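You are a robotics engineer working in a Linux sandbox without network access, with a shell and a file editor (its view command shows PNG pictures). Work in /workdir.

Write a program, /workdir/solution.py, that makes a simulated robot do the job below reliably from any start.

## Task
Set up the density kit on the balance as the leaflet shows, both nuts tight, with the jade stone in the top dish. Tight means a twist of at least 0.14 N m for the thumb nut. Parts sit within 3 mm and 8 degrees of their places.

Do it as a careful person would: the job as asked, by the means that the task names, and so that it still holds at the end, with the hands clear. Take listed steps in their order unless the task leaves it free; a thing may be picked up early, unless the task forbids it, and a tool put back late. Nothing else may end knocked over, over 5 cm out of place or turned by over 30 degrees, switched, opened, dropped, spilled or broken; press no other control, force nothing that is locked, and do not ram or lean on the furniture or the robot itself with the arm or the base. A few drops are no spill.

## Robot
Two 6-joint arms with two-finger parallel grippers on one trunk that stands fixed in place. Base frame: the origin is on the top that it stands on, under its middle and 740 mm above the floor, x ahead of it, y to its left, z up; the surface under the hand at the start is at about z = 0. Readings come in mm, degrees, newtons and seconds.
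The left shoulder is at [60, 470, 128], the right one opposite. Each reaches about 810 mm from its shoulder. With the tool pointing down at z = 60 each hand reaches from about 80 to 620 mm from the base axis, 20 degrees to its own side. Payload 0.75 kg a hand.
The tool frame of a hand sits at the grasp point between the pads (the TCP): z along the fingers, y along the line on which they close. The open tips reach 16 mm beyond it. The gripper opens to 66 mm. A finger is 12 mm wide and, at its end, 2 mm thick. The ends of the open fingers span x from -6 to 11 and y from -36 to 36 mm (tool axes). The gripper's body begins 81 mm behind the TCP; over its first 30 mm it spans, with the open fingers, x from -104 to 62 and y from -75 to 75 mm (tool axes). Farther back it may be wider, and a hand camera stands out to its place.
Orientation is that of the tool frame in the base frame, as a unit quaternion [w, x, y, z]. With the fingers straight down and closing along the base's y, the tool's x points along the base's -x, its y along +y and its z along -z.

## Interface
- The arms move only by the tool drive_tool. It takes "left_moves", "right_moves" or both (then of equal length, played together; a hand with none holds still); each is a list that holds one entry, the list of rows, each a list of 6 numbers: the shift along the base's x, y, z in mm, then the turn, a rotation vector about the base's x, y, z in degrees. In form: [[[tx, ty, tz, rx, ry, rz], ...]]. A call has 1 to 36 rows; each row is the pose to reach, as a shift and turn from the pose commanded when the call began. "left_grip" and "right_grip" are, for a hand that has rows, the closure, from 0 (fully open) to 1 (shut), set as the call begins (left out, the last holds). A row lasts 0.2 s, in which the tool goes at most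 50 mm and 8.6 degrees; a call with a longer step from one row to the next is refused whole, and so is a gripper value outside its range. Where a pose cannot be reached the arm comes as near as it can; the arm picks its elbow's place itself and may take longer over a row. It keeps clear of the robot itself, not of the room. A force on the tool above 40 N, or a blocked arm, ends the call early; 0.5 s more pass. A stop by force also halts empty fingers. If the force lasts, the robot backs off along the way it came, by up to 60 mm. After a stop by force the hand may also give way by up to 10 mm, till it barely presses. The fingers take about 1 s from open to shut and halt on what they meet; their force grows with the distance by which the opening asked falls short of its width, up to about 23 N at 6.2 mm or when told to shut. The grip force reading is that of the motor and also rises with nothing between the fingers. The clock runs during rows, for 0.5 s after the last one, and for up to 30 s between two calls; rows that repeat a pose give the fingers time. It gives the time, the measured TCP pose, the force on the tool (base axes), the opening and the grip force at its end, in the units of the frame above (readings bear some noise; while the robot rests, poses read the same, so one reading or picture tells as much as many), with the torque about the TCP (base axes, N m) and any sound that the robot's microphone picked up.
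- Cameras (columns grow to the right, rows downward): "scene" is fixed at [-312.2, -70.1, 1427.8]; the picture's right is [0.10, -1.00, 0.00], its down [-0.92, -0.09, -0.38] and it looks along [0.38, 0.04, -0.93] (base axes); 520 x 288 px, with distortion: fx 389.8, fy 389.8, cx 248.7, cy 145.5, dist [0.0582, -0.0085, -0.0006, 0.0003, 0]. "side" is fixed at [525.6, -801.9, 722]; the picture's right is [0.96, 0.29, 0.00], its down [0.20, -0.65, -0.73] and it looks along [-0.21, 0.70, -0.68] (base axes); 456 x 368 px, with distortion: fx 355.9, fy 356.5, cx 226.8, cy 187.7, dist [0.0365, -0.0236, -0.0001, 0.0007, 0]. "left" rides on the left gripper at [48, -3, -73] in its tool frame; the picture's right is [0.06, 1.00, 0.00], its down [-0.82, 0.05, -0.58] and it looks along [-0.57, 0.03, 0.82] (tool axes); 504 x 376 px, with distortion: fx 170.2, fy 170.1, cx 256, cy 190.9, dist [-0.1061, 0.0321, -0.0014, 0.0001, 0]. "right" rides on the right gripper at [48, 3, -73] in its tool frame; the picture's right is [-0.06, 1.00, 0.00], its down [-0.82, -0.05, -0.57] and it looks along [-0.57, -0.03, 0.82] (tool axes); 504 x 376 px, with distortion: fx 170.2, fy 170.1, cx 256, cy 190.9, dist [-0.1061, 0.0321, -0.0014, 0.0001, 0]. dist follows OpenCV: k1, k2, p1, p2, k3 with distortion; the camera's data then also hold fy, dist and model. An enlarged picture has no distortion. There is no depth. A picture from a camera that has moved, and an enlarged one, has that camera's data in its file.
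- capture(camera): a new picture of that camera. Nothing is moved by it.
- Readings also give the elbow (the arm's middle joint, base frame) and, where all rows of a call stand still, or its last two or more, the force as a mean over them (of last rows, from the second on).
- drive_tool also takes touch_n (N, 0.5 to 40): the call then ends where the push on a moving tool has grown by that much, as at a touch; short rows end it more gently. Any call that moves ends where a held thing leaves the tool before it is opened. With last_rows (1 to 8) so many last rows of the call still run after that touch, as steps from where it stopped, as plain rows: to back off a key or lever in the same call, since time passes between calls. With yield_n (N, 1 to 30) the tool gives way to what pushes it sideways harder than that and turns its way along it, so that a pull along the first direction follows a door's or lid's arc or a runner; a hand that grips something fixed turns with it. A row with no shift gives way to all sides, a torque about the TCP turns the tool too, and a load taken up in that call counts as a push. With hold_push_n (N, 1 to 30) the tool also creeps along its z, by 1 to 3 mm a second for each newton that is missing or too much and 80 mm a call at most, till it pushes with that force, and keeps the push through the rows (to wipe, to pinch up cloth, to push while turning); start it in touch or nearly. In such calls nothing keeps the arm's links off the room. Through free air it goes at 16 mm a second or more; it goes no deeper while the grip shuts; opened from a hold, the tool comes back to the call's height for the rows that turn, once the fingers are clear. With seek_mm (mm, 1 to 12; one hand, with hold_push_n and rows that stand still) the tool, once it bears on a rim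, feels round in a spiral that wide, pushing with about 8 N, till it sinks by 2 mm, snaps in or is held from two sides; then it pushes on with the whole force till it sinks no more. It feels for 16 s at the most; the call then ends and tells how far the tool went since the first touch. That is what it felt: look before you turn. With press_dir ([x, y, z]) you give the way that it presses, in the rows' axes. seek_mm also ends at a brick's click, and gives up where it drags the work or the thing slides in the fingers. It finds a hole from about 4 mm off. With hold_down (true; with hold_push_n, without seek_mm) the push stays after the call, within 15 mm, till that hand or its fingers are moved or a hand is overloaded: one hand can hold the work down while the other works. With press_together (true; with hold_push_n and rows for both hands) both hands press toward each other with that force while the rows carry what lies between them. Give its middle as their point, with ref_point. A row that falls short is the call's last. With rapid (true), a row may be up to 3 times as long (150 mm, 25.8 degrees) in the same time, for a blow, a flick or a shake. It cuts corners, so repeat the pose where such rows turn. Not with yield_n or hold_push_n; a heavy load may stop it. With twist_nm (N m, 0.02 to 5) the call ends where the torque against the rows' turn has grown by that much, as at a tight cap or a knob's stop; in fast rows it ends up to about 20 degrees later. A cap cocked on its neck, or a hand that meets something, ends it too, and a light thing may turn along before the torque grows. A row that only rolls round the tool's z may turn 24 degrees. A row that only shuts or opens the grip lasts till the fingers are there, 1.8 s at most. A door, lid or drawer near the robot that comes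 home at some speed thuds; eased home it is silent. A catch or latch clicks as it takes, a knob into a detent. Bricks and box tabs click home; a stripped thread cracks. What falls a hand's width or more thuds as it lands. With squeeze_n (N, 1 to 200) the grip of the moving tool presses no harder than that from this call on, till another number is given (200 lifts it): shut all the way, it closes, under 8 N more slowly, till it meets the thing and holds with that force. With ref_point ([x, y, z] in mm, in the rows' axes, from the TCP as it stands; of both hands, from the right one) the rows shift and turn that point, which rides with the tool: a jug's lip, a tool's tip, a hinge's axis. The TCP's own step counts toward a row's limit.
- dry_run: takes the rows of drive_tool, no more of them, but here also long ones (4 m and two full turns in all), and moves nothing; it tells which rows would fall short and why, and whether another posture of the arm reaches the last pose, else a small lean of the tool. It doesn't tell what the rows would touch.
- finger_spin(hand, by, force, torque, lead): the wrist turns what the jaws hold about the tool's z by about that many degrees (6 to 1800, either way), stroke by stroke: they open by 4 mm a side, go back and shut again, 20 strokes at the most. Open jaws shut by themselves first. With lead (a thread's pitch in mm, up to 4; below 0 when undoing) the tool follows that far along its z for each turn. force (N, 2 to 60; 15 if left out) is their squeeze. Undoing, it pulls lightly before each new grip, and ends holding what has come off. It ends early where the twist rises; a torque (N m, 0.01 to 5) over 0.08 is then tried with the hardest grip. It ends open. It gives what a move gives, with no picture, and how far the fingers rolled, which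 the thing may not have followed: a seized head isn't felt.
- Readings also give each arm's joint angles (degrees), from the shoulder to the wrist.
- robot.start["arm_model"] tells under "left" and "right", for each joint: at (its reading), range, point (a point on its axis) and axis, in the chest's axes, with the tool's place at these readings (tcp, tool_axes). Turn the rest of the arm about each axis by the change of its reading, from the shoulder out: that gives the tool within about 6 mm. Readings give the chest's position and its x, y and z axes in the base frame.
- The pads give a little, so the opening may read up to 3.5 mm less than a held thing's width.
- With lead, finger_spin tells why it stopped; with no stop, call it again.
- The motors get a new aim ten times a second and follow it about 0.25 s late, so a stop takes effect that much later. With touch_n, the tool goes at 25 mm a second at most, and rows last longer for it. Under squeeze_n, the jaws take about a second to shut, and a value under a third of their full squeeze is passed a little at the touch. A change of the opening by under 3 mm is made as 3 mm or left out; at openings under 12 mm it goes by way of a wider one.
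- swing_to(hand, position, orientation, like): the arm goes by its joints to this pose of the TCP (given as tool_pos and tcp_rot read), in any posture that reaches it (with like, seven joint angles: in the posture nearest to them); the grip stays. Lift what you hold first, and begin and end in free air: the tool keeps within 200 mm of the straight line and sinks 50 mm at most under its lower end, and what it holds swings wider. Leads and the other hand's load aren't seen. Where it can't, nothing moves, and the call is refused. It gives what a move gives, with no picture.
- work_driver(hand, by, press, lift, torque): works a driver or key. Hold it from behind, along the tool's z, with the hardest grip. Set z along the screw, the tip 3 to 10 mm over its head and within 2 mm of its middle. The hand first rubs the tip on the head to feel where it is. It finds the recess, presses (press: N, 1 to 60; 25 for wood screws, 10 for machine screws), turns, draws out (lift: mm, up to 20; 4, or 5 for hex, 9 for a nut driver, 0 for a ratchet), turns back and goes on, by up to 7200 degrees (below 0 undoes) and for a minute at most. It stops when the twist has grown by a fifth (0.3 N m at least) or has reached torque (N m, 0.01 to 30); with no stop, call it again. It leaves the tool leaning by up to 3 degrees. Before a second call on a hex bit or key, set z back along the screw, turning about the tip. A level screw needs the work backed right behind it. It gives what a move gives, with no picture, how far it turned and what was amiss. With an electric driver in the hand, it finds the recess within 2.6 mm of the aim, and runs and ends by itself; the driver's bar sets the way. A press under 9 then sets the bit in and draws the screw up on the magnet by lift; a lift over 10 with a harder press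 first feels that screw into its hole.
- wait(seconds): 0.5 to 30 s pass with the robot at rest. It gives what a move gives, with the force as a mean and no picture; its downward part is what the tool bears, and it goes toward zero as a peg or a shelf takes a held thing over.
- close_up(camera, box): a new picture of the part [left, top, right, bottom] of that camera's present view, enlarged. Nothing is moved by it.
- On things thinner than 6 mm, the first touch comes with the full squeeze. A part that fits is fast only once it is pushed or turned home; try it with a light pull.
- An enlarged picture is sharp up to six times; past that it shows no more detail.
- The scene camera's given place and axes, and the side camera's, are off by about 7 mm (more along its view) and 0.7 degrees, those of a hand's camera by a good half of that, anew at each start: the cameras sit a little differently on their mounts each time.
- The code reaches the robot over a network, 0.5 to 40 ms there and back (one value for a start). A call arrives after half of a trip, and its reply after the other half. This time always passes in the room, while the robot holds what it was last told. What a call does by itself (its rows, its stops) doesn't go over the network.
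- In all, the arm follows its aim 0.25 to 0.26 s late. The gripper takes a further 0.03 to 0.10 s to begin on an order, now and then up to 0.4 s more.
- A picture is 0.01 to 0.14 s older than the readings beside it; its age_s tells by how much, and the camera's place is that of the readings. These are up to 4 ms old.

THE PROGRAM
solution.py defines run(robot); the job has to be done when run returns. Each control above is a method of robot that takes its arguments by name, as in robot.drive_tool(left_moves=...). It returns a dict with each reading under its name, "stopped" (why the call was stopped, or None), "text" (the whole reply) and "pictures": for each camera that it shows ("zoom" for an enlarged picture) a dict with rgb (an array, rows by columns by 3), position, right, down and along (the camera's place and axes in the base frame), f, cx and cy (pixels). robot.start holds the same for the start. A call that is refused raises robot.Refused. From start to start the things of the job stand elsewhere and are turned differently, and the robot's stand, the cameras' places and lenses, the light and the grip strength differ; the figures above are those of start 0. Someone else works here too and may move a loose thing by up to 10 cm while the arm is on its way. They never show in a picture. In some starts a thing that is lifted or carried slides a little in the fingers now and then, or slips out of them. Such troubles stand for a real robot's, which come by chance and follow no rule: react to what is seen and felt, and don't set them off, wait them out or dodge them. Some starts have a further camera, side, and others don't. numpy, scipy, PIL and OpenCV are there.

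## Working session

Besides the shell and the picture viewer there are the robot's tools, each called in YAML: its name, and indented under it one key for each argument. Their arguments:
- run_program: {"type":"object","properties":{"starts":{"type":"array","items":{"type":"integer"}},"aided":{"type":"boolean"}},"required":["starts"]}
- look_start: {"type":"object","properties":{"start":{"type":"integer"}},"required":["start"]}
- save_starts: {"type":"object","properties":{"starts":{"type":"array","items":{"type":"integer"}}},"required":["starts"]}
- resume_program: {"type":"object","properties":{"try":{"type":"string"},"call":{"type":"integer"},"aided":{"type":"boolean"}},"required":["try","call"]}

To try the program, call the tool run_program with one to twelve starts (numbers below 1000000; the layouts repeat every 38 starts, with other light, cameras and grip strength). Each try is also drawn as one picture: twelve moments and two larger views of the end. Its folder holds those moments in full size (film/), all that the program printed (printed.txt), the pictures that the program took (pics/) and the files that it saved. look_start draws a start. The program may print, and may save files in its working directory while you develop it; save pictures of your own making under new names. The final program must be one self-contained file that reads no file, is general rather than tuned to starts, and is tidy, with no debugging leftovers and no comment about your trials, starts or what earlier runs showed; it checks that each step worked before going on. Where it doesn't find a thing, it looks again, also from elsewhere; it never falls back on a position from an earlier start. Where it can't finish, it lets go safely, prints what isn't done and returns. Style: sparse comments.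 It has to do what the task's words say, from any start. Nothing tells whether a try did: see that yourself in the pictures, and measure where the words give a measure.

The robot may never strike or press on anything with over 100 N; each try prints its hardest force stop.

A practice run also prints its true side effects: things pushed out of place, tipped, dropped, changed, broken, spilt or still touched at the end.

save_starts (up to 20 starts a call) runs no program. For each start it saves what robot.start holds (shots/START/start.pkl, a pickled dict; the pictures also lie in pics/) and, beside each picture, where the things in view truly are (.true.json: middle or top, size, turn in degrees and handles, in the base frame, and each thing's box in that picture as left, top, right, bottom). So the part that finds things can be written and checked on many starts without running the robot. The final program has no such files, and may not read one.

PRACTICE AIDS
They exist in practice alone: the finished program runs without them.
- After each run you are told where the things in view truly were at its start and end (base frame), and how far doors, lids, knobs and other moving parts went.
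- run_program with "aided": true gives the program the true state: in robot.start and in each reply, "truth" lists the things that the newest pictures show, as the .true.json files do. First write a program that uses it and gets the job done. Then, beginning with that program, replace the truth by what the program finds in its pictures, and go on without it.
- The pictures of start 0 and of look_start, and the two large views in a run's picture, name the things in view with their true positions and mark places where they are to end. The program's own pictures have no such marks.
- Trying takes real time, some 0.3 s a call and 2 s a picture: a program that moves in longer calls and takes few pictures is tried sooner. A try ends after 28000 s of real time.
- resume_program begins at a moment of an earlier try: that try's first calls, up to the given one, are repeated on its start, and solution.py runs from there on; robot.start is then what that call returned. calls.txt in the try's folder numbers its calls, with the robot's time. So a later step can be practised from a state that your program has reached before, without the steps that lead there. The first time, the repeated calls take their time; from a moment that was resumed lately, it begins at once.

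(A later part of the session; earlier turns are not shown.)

View /workdir/tmp/a.png

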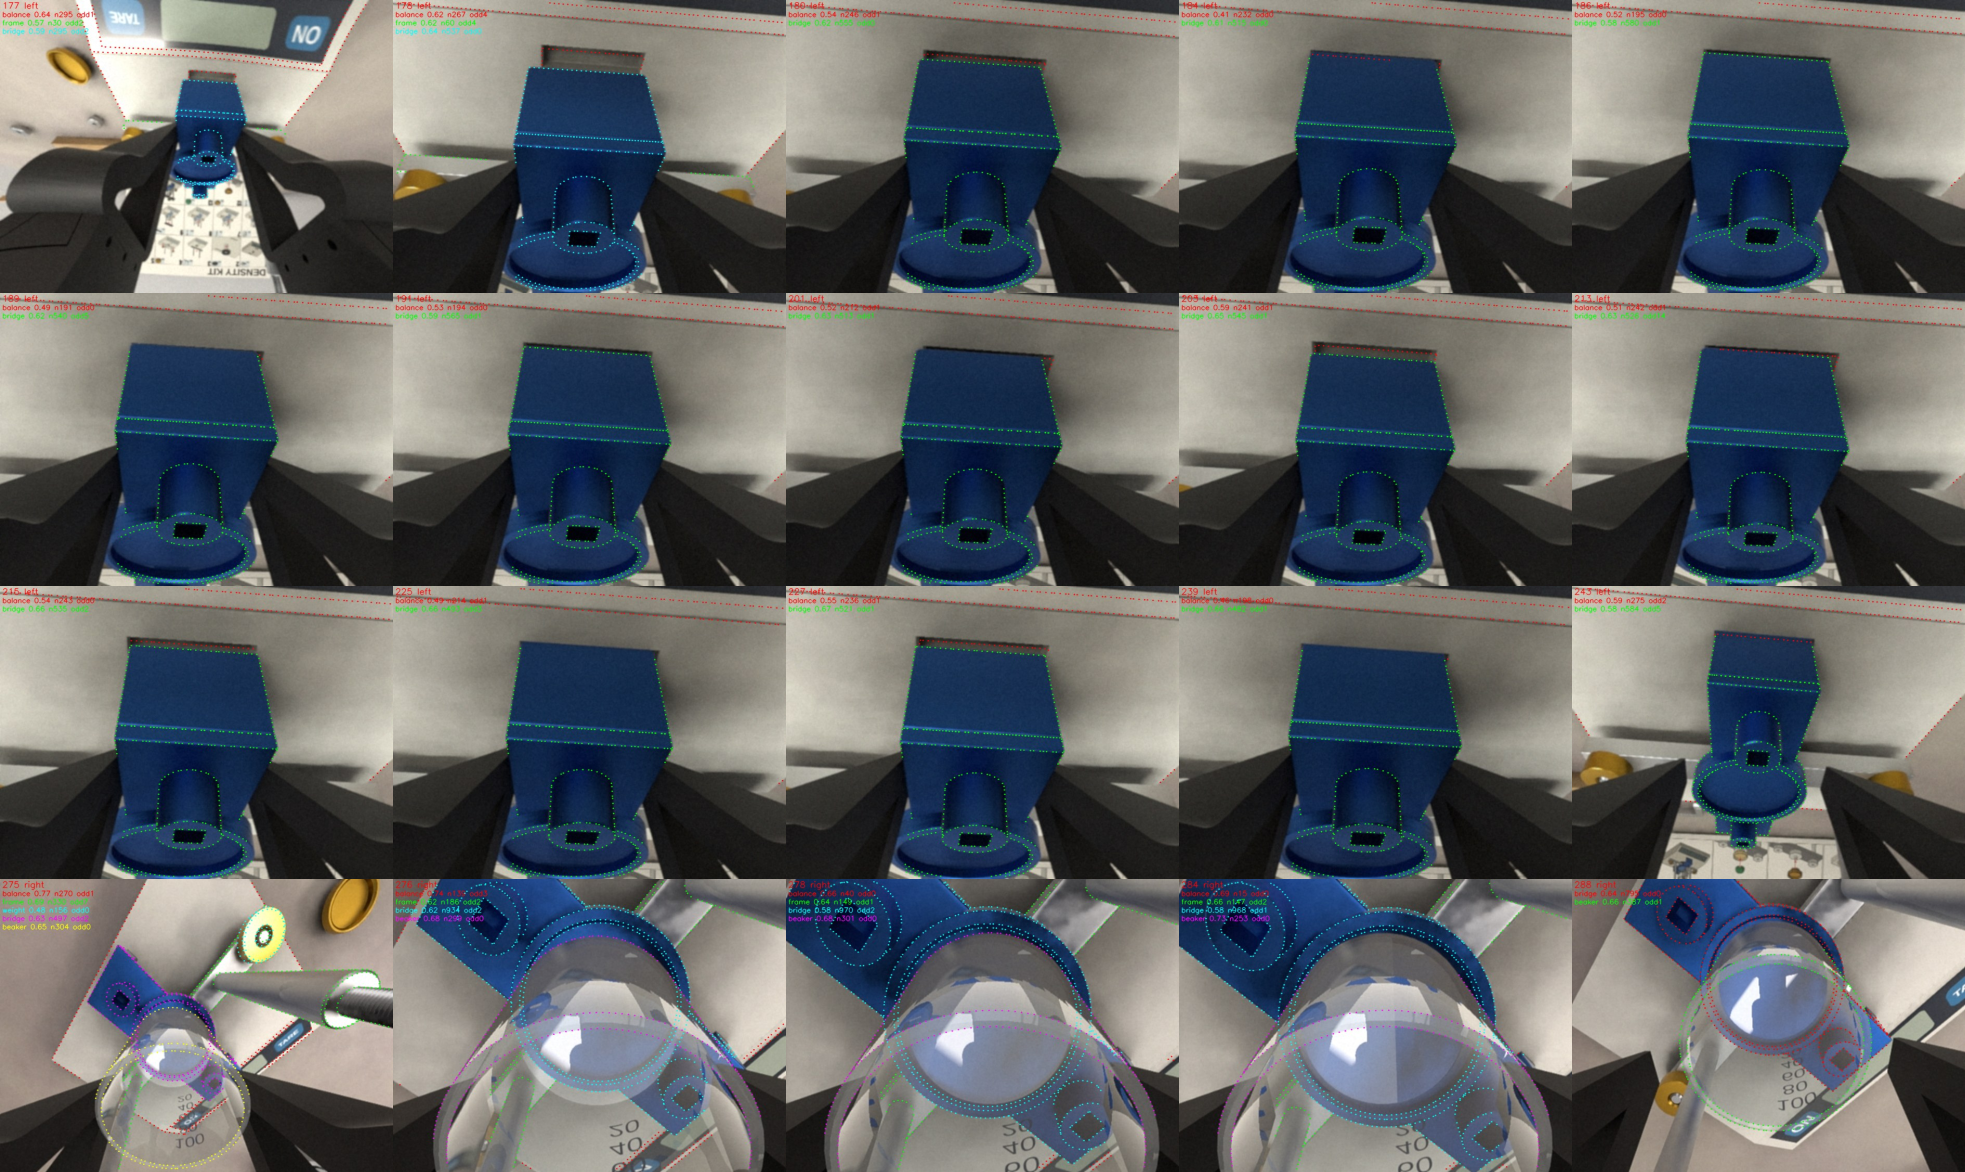

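```bash
cd /workdir && ls && wc -l src/*.py *.py
```

```text
an1.py
an4.py
an5.py
an6.py
build.py
cal_data.py
cal_fit.py
calls.py
dev.py
dev_tail.py
exp1.py
exp2.py
exp3.py
exp4.py
exp_common.py
m_bal.py
m_fing.py
m_parts.py
main_a.py
mont.py
off.py
pics
runs
sheet.py
shots
solution.py
src
start0
t_plan.py
tmp
truth.py
v.py
   148 src/a_kin.py
   374 src/b_vision.py
   203 src/c_models.py
   130 src/d_belief.py
   177 src/e_arm.py
   231 src/f_plan.py
    65 src/g_eyes.py
   302 src/h_job.py
    18 an1.py
    20 an4.py
    41 an5.py
    12 an6.py
     8 build.py
    26 cal_data.py
    45 cal_fit.py
    12 calls.py
    74 dev.py
   122 dev_tail.py
    18 exp1.py
    47 exp2.py
    47 exp3.py
    20 exp4.py
    28 exp_common.py
    20 m_bal.py
    56 m_fing.py
    65 m_parts.py
    21 main_a.py
    12 mont.py
     5 off.py
     7 sheet.py
  1777 solution.py
    37 t_plan.py
     7 truth.py
     6 v.py
  4181 total
```

```bash
cd /workdir && cat src/a_kin.py src/b_vision.py
```

```text
from types import SimpleNamespace

import cv2
import numpy as np
from scipy.spatial import ConvexHull
from scipy.spatial.transform import Rotation

# ---------------------------------------------------------------- poses (4x4, mm and degrees)
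UP = np.array([0.0, 0.0, 1.0])


def unit(v):
    v = np.asarray(v, float)
    return v / np.maximum(np.linalg.norm(v, axis=-1, keepdims=True), 1e-12)


def norm(v):
    return float(np.linalg.norm(v))


def wrap(a, period=360.0):
    return (a + period / 2) % period - period / 2


def pose(p=(0, 0, 0), R=None):
    T = np.eye(4)
    T[:3, 3] = p
    if R is not None:
        T[:3, :3] = R
    return T


def shift(x=0.0, y=0.0, z=0.0):
    return pose((x, y, z))


def turn(v):
    return pose(R=cv2.Rodrigues(np.radians(np.asarray(v, float)))[0])


def _axis_turn(a, i, j):
    c, s = np.cos(np.radians(a)), np.sin(np.radians(a))
    T = np.eye(4)
    T[i, i] = T[j, j] = c
    T[j, i], T[i, j] = s, -s
    return T


def rx(a):
    return _axis_turn(a, 1, 2)


def ry(a):
    return _axis_turn(a, 2, 0)


def rz(a):
    return _axis_turn(a, 0, 1)


def inv(T):
    return pose(-T[:3, :3].T @ T[:3, 3], T[:3, :3].T)


def apply(T, P):
    return np.asarray(P, float) @ T[:3, :3].T + T[:3, 3]


def rotvec(T):
    return Rotation.from_matrix(T[:3, :3]).as_rotvec(degrees=True)


def diff(A, B):
    """Shift and turn, in the outer frame, that take pose B to pose A."""
    return np.r_[A[:3, 3] - B[:3, 3], rotvec(A[:3, :3] @ B[:3, :3].T)]


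def moved(T, d):
    return pose(T[:3, 3] + d[:3], turn(d[3:])[:3, :3] @ T[:3, :3])


def yaw_of(T):
    return float(np.degrees(np.arctan2(T[1, 0] - T[0, 1], T[0, 0] + T[1, 1])))


def angle(a, b):
    return float(np.degrees(np.arccos(np.clip(unit(a) @ unit(b), -1, 1))))


def from_quat(p, q):
    return pose(p, Rotation.from_quat([q[1], q[2], q[3], q[0]]).as_matrix())


def to_quat(T):
    x, y, z, w = Rotation.from_matrix(T[:3, :3]).as_quat()
    return [float(w), float(x), float(y), float(z)]


# ---------------------------------------------------------------- the arms' geometry
UPPER, FORE, HAND = (59.55, 0, 300.0), 300.0, 199.7
Q_LOW = np.array([-175, -104, 2, -175, -105, -175.0])
Q_HIGH = np.array([175, 70, 178, 175, 126, 175.0])


def chain(base, q):
    """Frames of the six joints and of the TCP."""
    out, T = [], pose(base)
    for step in (rz(q[0]), ry(q[1]), pose(UPPER) @ ry(q[2]), shift(z=FORE) @ rz(q[3]), ry(q[4]), rz(q[5]),
                 shift(z=HAND)):
        T = T @ step
        out.append(T)
    return out


def fk(base, q):
    return chain(base, q)[-1]


def jacobian(base, q):
    """TCP shift (mm) and turn (degrees) for one degree of each joint."""
    F = chain(base, q)
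    axes = np.array([F[j][:3, k] for j, k in enumerate((2, 1, 1, 2, 1, 2))])
    arms = F[6][:3, 3] - np.array([f[:3, 3] for f in F[:6]])
    return np.vstack([np.radians(np.cross(axes, arms)).T, axes.T])


def ik(base, T, near=None):
    """Elbow-up joint angles for a TCP pose, or None out of reach."""
    w = T[:3, 3] - HAND * T[:3, 2] - base
    up, r, d = np.hypot(UPPER[0], UPPER[2]), np.hypot(w[0], w[1]), norm(w)
    if not 60 < d < up + FORE - 0.2:
        return None
    inner = np.degrees(np.arccos((up * up + d * d - FORE * FORE) / (2 * up * d)))
    bend = 180 - np.degrees(np.arccos((up * up + FORE * FORE - d * d) / (2 * up * FORE)))
    crook = np.degrees(np.arctan2(UPPER[0], UPPER[2]))
    q1 = np.degrees(np.arctan2(w[1], w[0]))
    q2 = np.degrees(np.arctan2(r, w[2])) - inner - crook
    q3 = bend + crook
    M = (rz(q1) @ ry(q2 + q3))[:3, :3].T @ T[:3, :3]
    q5 = np.degrees(np.arccos(np.clip(M[2, 2], -1, 1)))
    q4 = np.degrees(np.arctan2(M[1, 2], M[0, 2]))
    q6 = np.degrees(np.arctan2(M[2, 1], -M[2, 0]))
    q = np.array([q1, q2, q3, q4, q5, q6])
    if near is not None:
        if near[4] < 0:
            q[3:] = q4 + 180, -q5, q6 + 180
        q[[3, 5]] = near[[3, 5]] + wrap(q[[3, 5]] - near[[3, 5]])
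    return q


# ---------------------------------------------------------------- solid models
class Shape:
    """Edges to match in pictures, and convex solids that hide things and take up room."""

    def __init__(self, clear=False):
        self.rows, self.cones, self.solids, self.corners, self.count_edges = [], [], [], [], 0
        self.clear, self._edges, self._skin = clear, None, None

    def count(self, length):
        return max(3, int(round(length / 0.8)))

    def _add(self, P, D, A, B, ds, w):
        n = len(P)
        cols = [np.broadcast_to(np.asarray(c, float), (n, 3)) for c in (P, D, A, B)]
        self.rows.append(np.hstack(cols + [np.full((n, 3), (ds, w, self.count_edges))]))
        self.count_edges += 1

    def line(self, a, b, n1, n2=None, w=1.0):
        a, b = np.asarray(a, float), np.asarray(b, float)
        n = self.count(norm(b - a))
        P = a + np.outer((np.arange(n) + 0.5) / n, b - a)
        self._add(P, unit(b - a), n1, n1 if n2 is None else n2, norm(b - a) / n, w)

    def loop(self, corners, normal=UP, w=1.0):
        for a, b in zip(corners, np.roll(corners, -1, axis=0)):
            self.line(a, b, normal, w=w)

    def circle(self, T, r, z, n1=(0, 1), n2=None, w=1.0, arc=(0, 360)):
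        """A circle round T's z; the faces' normals are given as (outward, upward)."""
        span = np.radians(arc[1] - arc[0])
        n = max(self.count(span * r), int(span * 6))
        a = np.radians(arc[0]) + span * (np.arange(n) + 0.5) / n
        R = T[:3, :3]
        out = np.c_[np.cos(a), np.sin(a)] @ R[:, :2].T
        A, B = (m[0] * out + m[1] * R[:, 2] for m in (n1, n1 if n2 is None else n2))
        self._add(T[:3, 3] + r * out + z * R[:, 2], np.cross(R[:, 2], out), A, B, span * r / n, w)

    def lathe(self, profile, T=np.eye(4), w=1.0, solid=True, skip=()):
        """A turned body; the profile of (radius, height) runs up the outside and in over the top."""
        p = np.asarray(profile, float)
        d = unit(np.diff(p, axis=0))
        N = np.c_[d[:, 1], -d[:, 0]]
        floor = min(z for i, (r, z) in enumerate(p) if i == p[:, 1].argmax() or i > p[:, 1].argmax() and i not in skip)
        for i, (r, z) in enumerate(p):
            if r > 0 and i not in skip:
                self.circle(T, r, z, N[max(i - 1, 0)], N[min(i, len(N) - 1)], w)
        for (r0, z0), (r1, z1) in zip(p[:-1], p[1:]):
            if z1 - z0 > 0.05:
                if z1 - z0 > 1.6:
                    self.cones.append((T, r0, z0, r1, z1, w, self.count(z1 - z0)))
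                if solid and z0 < floor:
                    self.rod(min(r0, r1), z0, min(z1, floor), T)

    def rod(self, r, z0, z1, T=np.eye(4)):
        self.solids.append(('rod', inv(T), r, z0, z1))
        a = np.linspace(0, 2 * np.pi, 4 + min(int(1.3 * r), 28), endpoint=False)
        for k, (x, y) in enumerate(r * np.c_[np.cos(a), np.sin(a)]):
            self._trace(*apply(T, [(x, y, z0), (x, y, z1)]), 12 if k % 3 == 0 else 1e4)

    def _trace(self, a, b, gap):
        self.corners.append(np.linspace(a, b, 2 + int(norm(b - a) / gap)))

    def hull(self, points, w=1.0, solid=True, keep=None):
        """A convex body. keep(a, b) picks the edges that show."""
        P = np.asarray(points, float)
        H = ConvexHull(P)
        if solid:
            self.solids.append(('hull', np.unique(H.equations.round(6), axis=0), P))
        found = []
        for i, near in enumerate(H.neighbors):
            for j in near[near > i]:
                if H.equations[i, :3] @ H.equations[j, :3] < 0.999:
                    found.append((*sorted(set(H.simplices[i]) & set(H.simplices[j])), i, j))
        for a, b, i, j in sorted(found):
            if solid:
                self._trace(P[a], P[b], max(5.0, norm(P[a] - P[b]) / 30))
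            if w and (keep is None or keep(P[a], P[b])):
                self.line(P[a], P[b], H.equations[i, :3], H.equations[j, :3], w)

    def box(self, xs, ys, zs, **more):
        self.hull([(x, y, z) for x in xs for y in ys for z in zs], **more)

    def edges(self, eye):
        """Rows of point, tangent, two face normals, spacing, weight and edge number, as seen from eye."""
        if self._edges is None:
            self._edges = np.vstack(self.rows) if self.rows else np.zeros((0, 15))
        out = [self._edges]
        for k, (T, r0, z0, r1, z1, w, n) in enumerate(self.cones):
            e = apply(inv(T), eye)
            reach = r0 + (r1 - r0) * (e[2] - z0) / (z1 - z0)
            half = np.arccos(np.clip(reach / max(np.hypot(e[0], e[1]), 1e-6), -1, 1))
            for s in (0, 1):
                a = np.arctan2(e[1], e[0]) + (2 * s - 1) * half
                A, B = apply(T, [[r * np.cos(a), r * np.sin(a), z] for r, z in ((r0, z0), (r1, z1))])
                P = A + np.outer((np.arange(n) + 0.5) / n, B - A)
                v = unit(eye - P)
                tail = (norm(B - A) / n, w * (0.2 < half < 2.9), self.count_edges + 2 * k + s)
                out.append(np.hstack([P, np.tile(unit(B - A), (n, 1)), v, -v, np.tile(tail, (n, 1))]))
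        return np.vstack(out)

    def hides(self, P, eye, inset=0.12):
        """Whether the sight lines from the points to the eye pass through a solid."""
        hit = np.zeros(len(P), bool)
        V = eye - P
        low, high = self.skin()[1:]
        to = (low + high) / 2 - P
        t = np.clip((to * V).sum(1) / (V * V).sum(1), 0, 1)
        if self.clear or not (np.linalg.norm(to - t[:, None] * V, axis=1) < norm(high - low) / 2).any():
            return hit
        with np.errstate(divide='ignore', invalid='ignore'):
            for s in self.solids:
                if s[0] == 'hull':
                    rate = V @ s[1][:, :3].T
                    t = -(P @ s[1][:, :3].T + s[1][:, 3] + inset) / np.where(rate == 0, 1e-12, rate)
                    lo = np.where(rate < 0, t, 0).max(1)
                    hi = np.where(rate >= 0, t, 1).min(1)
                else:
                    p, v = apply(s[1], P), V @ s[1][:3, :3].T + 1e-9
                    a, b = (v[:, :2] ** 2).sum(1), (p[:, :2] * v[:, :2]).sum(1)
                    root = np.sqrt(b * b - a * ((p[:, :2] ** 2).sum(1) - (s[2] - inset) ** 2))
                    t0, t1 = (s[3] + inset - p[:, 2]) / v[:, 2], (s[4] - inset - p[:, 2]) / v[:, 2]
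                    lo = np.maximum((-b - root) / a, np.minimum(t0, t1))
                    hi = np.minimum((-b + root) / a, np.maximum(t0, t1))
                hit |= np.maximum(lo, 0) < np.minimum(hi, 1)
        return hit

    def skin(self):
        """Points along the solids' edges, and the corners of the box round them."""
        if self._skin is None:
            P = np.unique(np.vstack(self.corners).round(2), axis=0)
            self._skin = P, P.min(0), P.max(0)
        return self._skin

    def distance(self, P, limit):
        """About how near the points come to the solids, up to the limit."""
        low, high = self.skin()[1:]
        P = P[((P > low - limit) & (P < high + limit)).all(1)]
        if not len(P):
            return limit
        d = np.full(len(P), float(limit))
        for s in self.solids:
            if s[0] == 'hull':
                d = np.minimum(d, (P @ s[1][:, :3].T + s[1][:, 3]).max(1))
            else:
                p = apply(s[1], P)
                side = np.hypot(p[:, 0], p[:, 1]) - s[2]
                end = np.maximum(s[3] - p[:, 2], p[:, 2] - s[4])
                d = np.minimum(d, np.where((side > 0) & (end > 0), np.hypot(side, end), np.maximum(side, end)))
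        return float(d.min())


def gap(a, A, b, B, limit):
    """The room between the shapes a and b at the poses A and B, up to the limit."""
    (Pa, a0, a1), (Pb, b0, b1) = a.skin(), b.skin()
    if norm(apply(A, (a0 + a1) / 2) - apply(B, (b0 + b1) / 2)) > (norm(a1 - a0) + norm(b1 - b0)) / 2 + limit:
        return limit
    T = inv(B) @ A
    return min(b.distance(apply(T, Pa), limit), a.distance(apply(inv(T), Pb), limit))


# ---------------------------------------------------------------- pictures
class Picture:
    def __init__(self, data):
        self.rgb = np.ascontiguousarray(data['rgb'])
        self.h, self.w = self.rgb.shape[:2]
        self.f = np.array([data['f'], data.get('fy', data['f'])])
        self.c = np.array([data['cx'], data['cy']])
        self.dist = np.array(data.get('dist', np.zeros(5)), float)
        U, _, Vt = np.linalg.svd(np.c_[data['right'], data['down'], data['along']])
        self.given = pose(data['position'], U @ Vt)
        # The square root evens out the grain between light and dark parts.
        self.img = cv2.GaussianBlur(np.sqrt(self.rgb.astype(np.float32) + 12) * 22, (0, 0), 0.6)
        self.grain = max(0.25, float(np.median(np.abs(np.diff(self.img[::3], axis=1)))))
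        self._slopes = {}

    def project(self, P):
        """Pixels of points given in the camera's frame."""
        z = np.maximum(P[..., 2], 1e-3)
        x, y = np.clip(P[..., 0] / z, -9, 9), np.clip(P[..., 1] / z, -9, 9)
        if self.dist.any():
            k1, k2, p1, p2, k3 = self.dist
            r2 = np.minimum(x * x + y * y, 5.0 if k2 >= 0 else 1.5)
            g = 1 + r2 * (k1 + r2 * (k2 + r2 * k3))
            x, y = x * g + 2 * p1 * x * y + p2 * (r2 + 2 * x * x), y * g + p1 * (r2 + 2 * y * y) + 2 * p2 * x * y
        return np.stack([x, y], -1) * self.f + self.c

    def inside(self, u, margin=3):
        return ((u > margin) & (u < np.array([self.w, self.h]) - 1 - margin)).all(-1)

    def pick(self, img, u):
        flat = np.asarray(u, np.float32).reshape(u.shape[0], -1, 2)
        return cv2.remap(img, flat, None, cv2.INTER_LINEAR, borderMode=cv2.BORDER_REPLICATE)

    def slopes(self, blur):
        """How surely an edge runs through each pixel, for normals in 12 directions."""
        if blur not in self._slopes:
            g = cv2.GaussianBlur(self.img, (0, 0), 0.9)
            gx, gy = (cv2.Sobel(g, cv2.CV_32F, i, 1 - i, ksize=3) / 8 for i in (1, 0))
            xx, xy, yy = (cv2.GaussianBlur(m.mean(2), (0, 0), 0.8) for m in (gx * gx, gx * gy, gy * gy))
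            total = xx + yy + (0.7 * self.grain) ** 2
            maps = []
            for a in np.radians(np.arange(12) * 30.0):
                m = np.maximum((xx - yy) * np.cos(a) + 2 * xy * np.sin(a), 0) / total
                m = m * m * (0.5 + 0.5 * total / (total + 9))
                if blur:
                    m = cv2.GaussianBlur(cv2.dilate(m, np.ones((2 * blur + 1,) * 2, np.uint8)), (0, 0), 0.6 * blur)
                maps.append(m - 0.5 * cv2.blur(m, (25 + 8 * blur,) * 2))
            self._slopes[blur] = np.array(maps)
        return self._slopes[blur]


def outline(pic, shape, T, others=(), spacing=4.0):
    """Visible edge points of a shape whose pose in the camera's frame is T; others are (shape, pose)."""
    eye = inv(T)[:3, 3]
    E = shape.edges(eye)
    v = unit(eye - E[:, :3])
    f1, f2 = (v * E[:, 6:9]).sum(1), (v * E[:, 9:12]).sum(1)
    P = apply(T, E[:, :3])
    u = pic.project(P)
    t = (pic.project(apply(T, E[:, :3] + 0.05 * E[:, 3:6])) - u) / 0.05
    speed = np.linalg.norm(t, axis=1)
    ok = (np.maximum(f1, f2) > 0.03) & (P[:, 2] > 15) & pic.inside(u) & (E[:, 13] > 0)
    run = np.cumsum(speed * E[:, 12] * ok) / spacing
    i = np.flatnonzero(ok & (np.diff(np.floor(run), prepend=-1) > 0))
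    i = i[~shape.hides(E[i, :3], eye)]
    for other, S in others:
        if len(i):
            i = i[~other.hides(apply(inv(S), P[i]), inv(S)[:3, 3], -0.6)]
    t = unit(t[i])
    weight = E[i, 13] * np.where(np.minimum(f1, f2)[i] < 0, 1.0, 0.7)
    return SimpleNamespace(index=i, X=E[i, :3], u=u[i], t=t, n=np.c_[-t[:, 1], t[:, 0]], w=weight,
                           edge=E[i, 14].astype(int), scale=pic.f[0] / P[i, 2])


def edges_near(pic, o, reach, most=5):
    """For each outline point: offsets and strengths of the picture's edges along its normal."""
    d = np.arange(-reach - 1.5, reach + 1.51, 0.5)
    along = np.array([-2.0, -1.0, 0.0, 1.0, 2.0])
    u = (o.u[:, None, None] + d[:, None, None] * o.n[:, None, None] + along[:, None] * o.t[:, None, None])
    strip = pic.pick(pic.img, u).reshape(len(o.u), len(d), len(along), 3).mean(2)
    g = np.sqrt(((strip[:, 3:] + strip[:, 2:-1] - strip[:, 1:-2] - strip[:, :-3]) ** 2).mean(2)) / 2
    left, mid, right = g[:, :-2], g[:, 1:-1], g[:, 2:]
    peak = np.where((mid > left) & (mid >= right), mid, 0)
    at = d[2:-3] + 0.25 + 0.25 * (right - left) / np.maximum(2 * mid - left - right, 1e-6)
    top = np.argsort(-peak, axis=1)[:, :most]
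    at, peak = np.take_along_axis(at, top, 1), np.take_along_axis(peak, top, 1)
    sure = peak ** 3 / (peak ** 3 + (1.3 * pic.grain) ** 3)
    sure = sure * (0.45 + 0.55 * peak / (peak + 6))
    return np.where(peak > 0, at, 0), sure * pic.inside(o.u[:, None] + at[..., None] * o.n[:, None], 1)


def twist(x):
    return pose(x[:3], turn(x[3:])[:3, :3])


def untwist(T):
    return np.r_[T[:3, 3], rotvec(T)]


def pixel_rates(pic, T, o):
    """Shift of the outline along its normals for a small twist of the shape in its own frame."""
    P = apply(T, o.X)
    G = np.stack([((pic.project(P + 0.01 * T[:3, k]) - o.u) * o.n).sum(1) for k in range(3)], 1) / 0.01
    return np.hstack([G, np.radians(np.cross(o.X, G))])


def solve_edges(J, at, sure, w, info, mean, spreads):
    """Annealed robust fit of the parameters x, so that J x meets the edges; info and mean are the prior."""
    x = np.zeros(J.shape[1])
    for s in spreads:
        p = sure * np.exp(-0.5 * ((at - (J @ x)[:, None]) / s) ** 2)
        total = p.sum(1)
        target = (p * at).sum(1) / np.maximum(total, 1e-9)
        weight = w * total / (total + 0.25) / (s * s + 0.3)
        H = J.T @ (J * weight[:, None])
        x = np.linalg.solve(H + info, J.T @ (weight * target) + info @ mean)
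    return x, H, total, target


def group_outline(pic, group, T, others, spacing=4.0):
    """The outline of several (shape, pose) that move as one, in the group's frame."""
    placed = [(s, T @ L) for s, L in group]
    parts = []
    for k, (s, L) in enumerate(group):
        o = outline(pic, s, T @ L, placed[:k] + placed[k + 1:] + list(others), spacing)
        o.X, o.edge, o.part = apply(L, o.X), o.edge + 1000 * k, np.full(len(o.w), k)
        parts.append(vars(o))
    return SimpleNamespace(**{key: np.concatenate([p[key] for p in parts]) for key in parts[0]})


def candidates(pic, o, T, cov, keep=5, limit=12000):
    """Twists within the prior at which the outline lies best on edges."""
    if len(o.w) > 220:
        i = np.linspace(0, len(o.w) - 1, 220).astype(int)
        o = SimpleNamespace(**{k: v[i] for k, v in vars(o).items()})
    J, L = pixel_rates(pic, T, o), np.linalg.cholesky(cov + 1e-9 * np.eye(6))
    value, V = np.linalg.eigh(L.T @ J.T @ J @ L / len(J))
    px = np.sqrt(np.maximum(value, 1e-12))
    for blur in (0, 1, 2, 3, 5, 8):
        step = 1.0 + 0.9 * blur
        half = np.round(2.8 * px / step).astype(int)
        if np.prod(2.0 * half + 1) < 2.5 * limit:
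            break
    if not half.any():
        return [np.zeros(6)], blur
    half = np.minimum(half, 30)
    Z = np.stack(np.meshgrid(*[np.arange(-h, h + 1) * step / s for h, s in zip(half, px)]), -1).reshape(-1, 6)
    Z = Z[(Z ** 2).sum(1) < 11]
    x = Z @ (L @ V).T
    maps = pic.slopes(blur)
    way = np.round(np.degrees(np.arctan2(o.n[:, 1], o.n[:, 0])) / 15).astype(int) % 12
    score = np.empty(len(x))
    for a in range(0, len(x), 1500):
        R = T[:3, :3] @ Rotation.from_rotvec(x[a:a + 1500, 3:], degrees=True).as_matrix()
        P = o.X @ R.transpose(0, 2, 1) + apply(T, x[a:a + 1500, :3])[:, None]
        u = np.round(pic.project(P.astype(np.float32))).astype(int)
        got = maps[way, np.clip(u[..., 1], 0, pic.h - 1), np.clip(u[..., 0], 0, pic.w - 1)]
        score[a:a + 1500] = np.where(pic.inside(u, 1), got, 0.05) @ o.w / o.w.sum()
    score -= 0.003 * (Z ** 2).sum(1)
    out = []
    for _ in range(keep):
        b = int(score.argmax())
        if out and score[b] < 0.55 * top:
            break
        top = score[b] if not out else top
        out.append(x[b])
        score[np.linalg.norm((Z - Z[b]) * px, axis=1) < 2.2 * step] = -9
    return out, blur


def refine(views, group, T0, info, x0, spread):
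    """Fit the group's pose to the edges in views, each a (picture, camera's pose, hiding shapes)."""
    T = T0 @ twist(x0)
    for spreads in ([spread, spread, 0.7 * spread], [0.6 * spread + 0.3, 1.1, 0.9], [0.9, 0.7, 0.6, 0.6]):
        rows = []
        for pic, C, others in views:
            o = group_outline(pic, group, inv(C) @ T, [(s, inv(C) @ S) for s, S in others])
            if len(o.w) > 2:
                crowd = np.bincount(o.edge)[o.edge]
                rows.append((pixel_rates(pic, inv(C) @ T, o), *edges_near(pic, o, np.ceil(2.2 * spreads[0] + 1)),
                             o.w, 1 / (1 + crowd / 12)))
        if sum(len(r[0]) for r in rows) < 6:
            return None
        J, at, sure, w, share = (np.concatenate(c) for c in zip(*rows))
        x, H, total, target = solve_edges(J, at, sure, w * share, info, untwist(inv(T) @ T0), spreads)
        T = T @ twist(x)
    met = (sure * np.exp(-0.5 * ((at - (J @ x)[:, None]) / 0.75) ** 2)).max(1)
    off = untwist(inv(T0) @ T)
    return SimpleNamespace(T=T, H=H, score=float(met @ (w * share) / (w @ share)), count=len(w),
                           odd=float(off @ info @ off))


def fit(views, group, T0, cov, keep=4):
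    """Search the first view for the group near the pose T0, then refine in all."""
    pic, C, others = views[0]
    o = group_outline(pic, group, inv(C) @ T0, [(s, inv(C) @ S) for s, S in others])
    if len(o.w) < 8:
        return None
    starts, blur = candidates(pic, o, inv(C) @ T0, cov, keep)
    info = np.linalg.inv(cov + 1e-6 * np.eye(6))
    fits = [f for f in (refine(views, group, T0, info, x, 1.5 + 0.9 * blur) for x in starts) if f]
    return max(fits, key=lambda f: f.score - 0.004 * f.odd, default=None)


def adjoint(T):
    """Turns a twist in the frame T into the same motion in the outer frame."""
    R, (x, y, z) = T[:3, :3], np.radians(T[:3, 3])
    return np.block([[R, np.array([[0, -z, y], [z, 0, -x], [-y, x, 0]]) @ R], [np.zeros((3, 3)), R]])


def spread(*s):
    return np.diag(np.square(np.asarray(s, float)))
```

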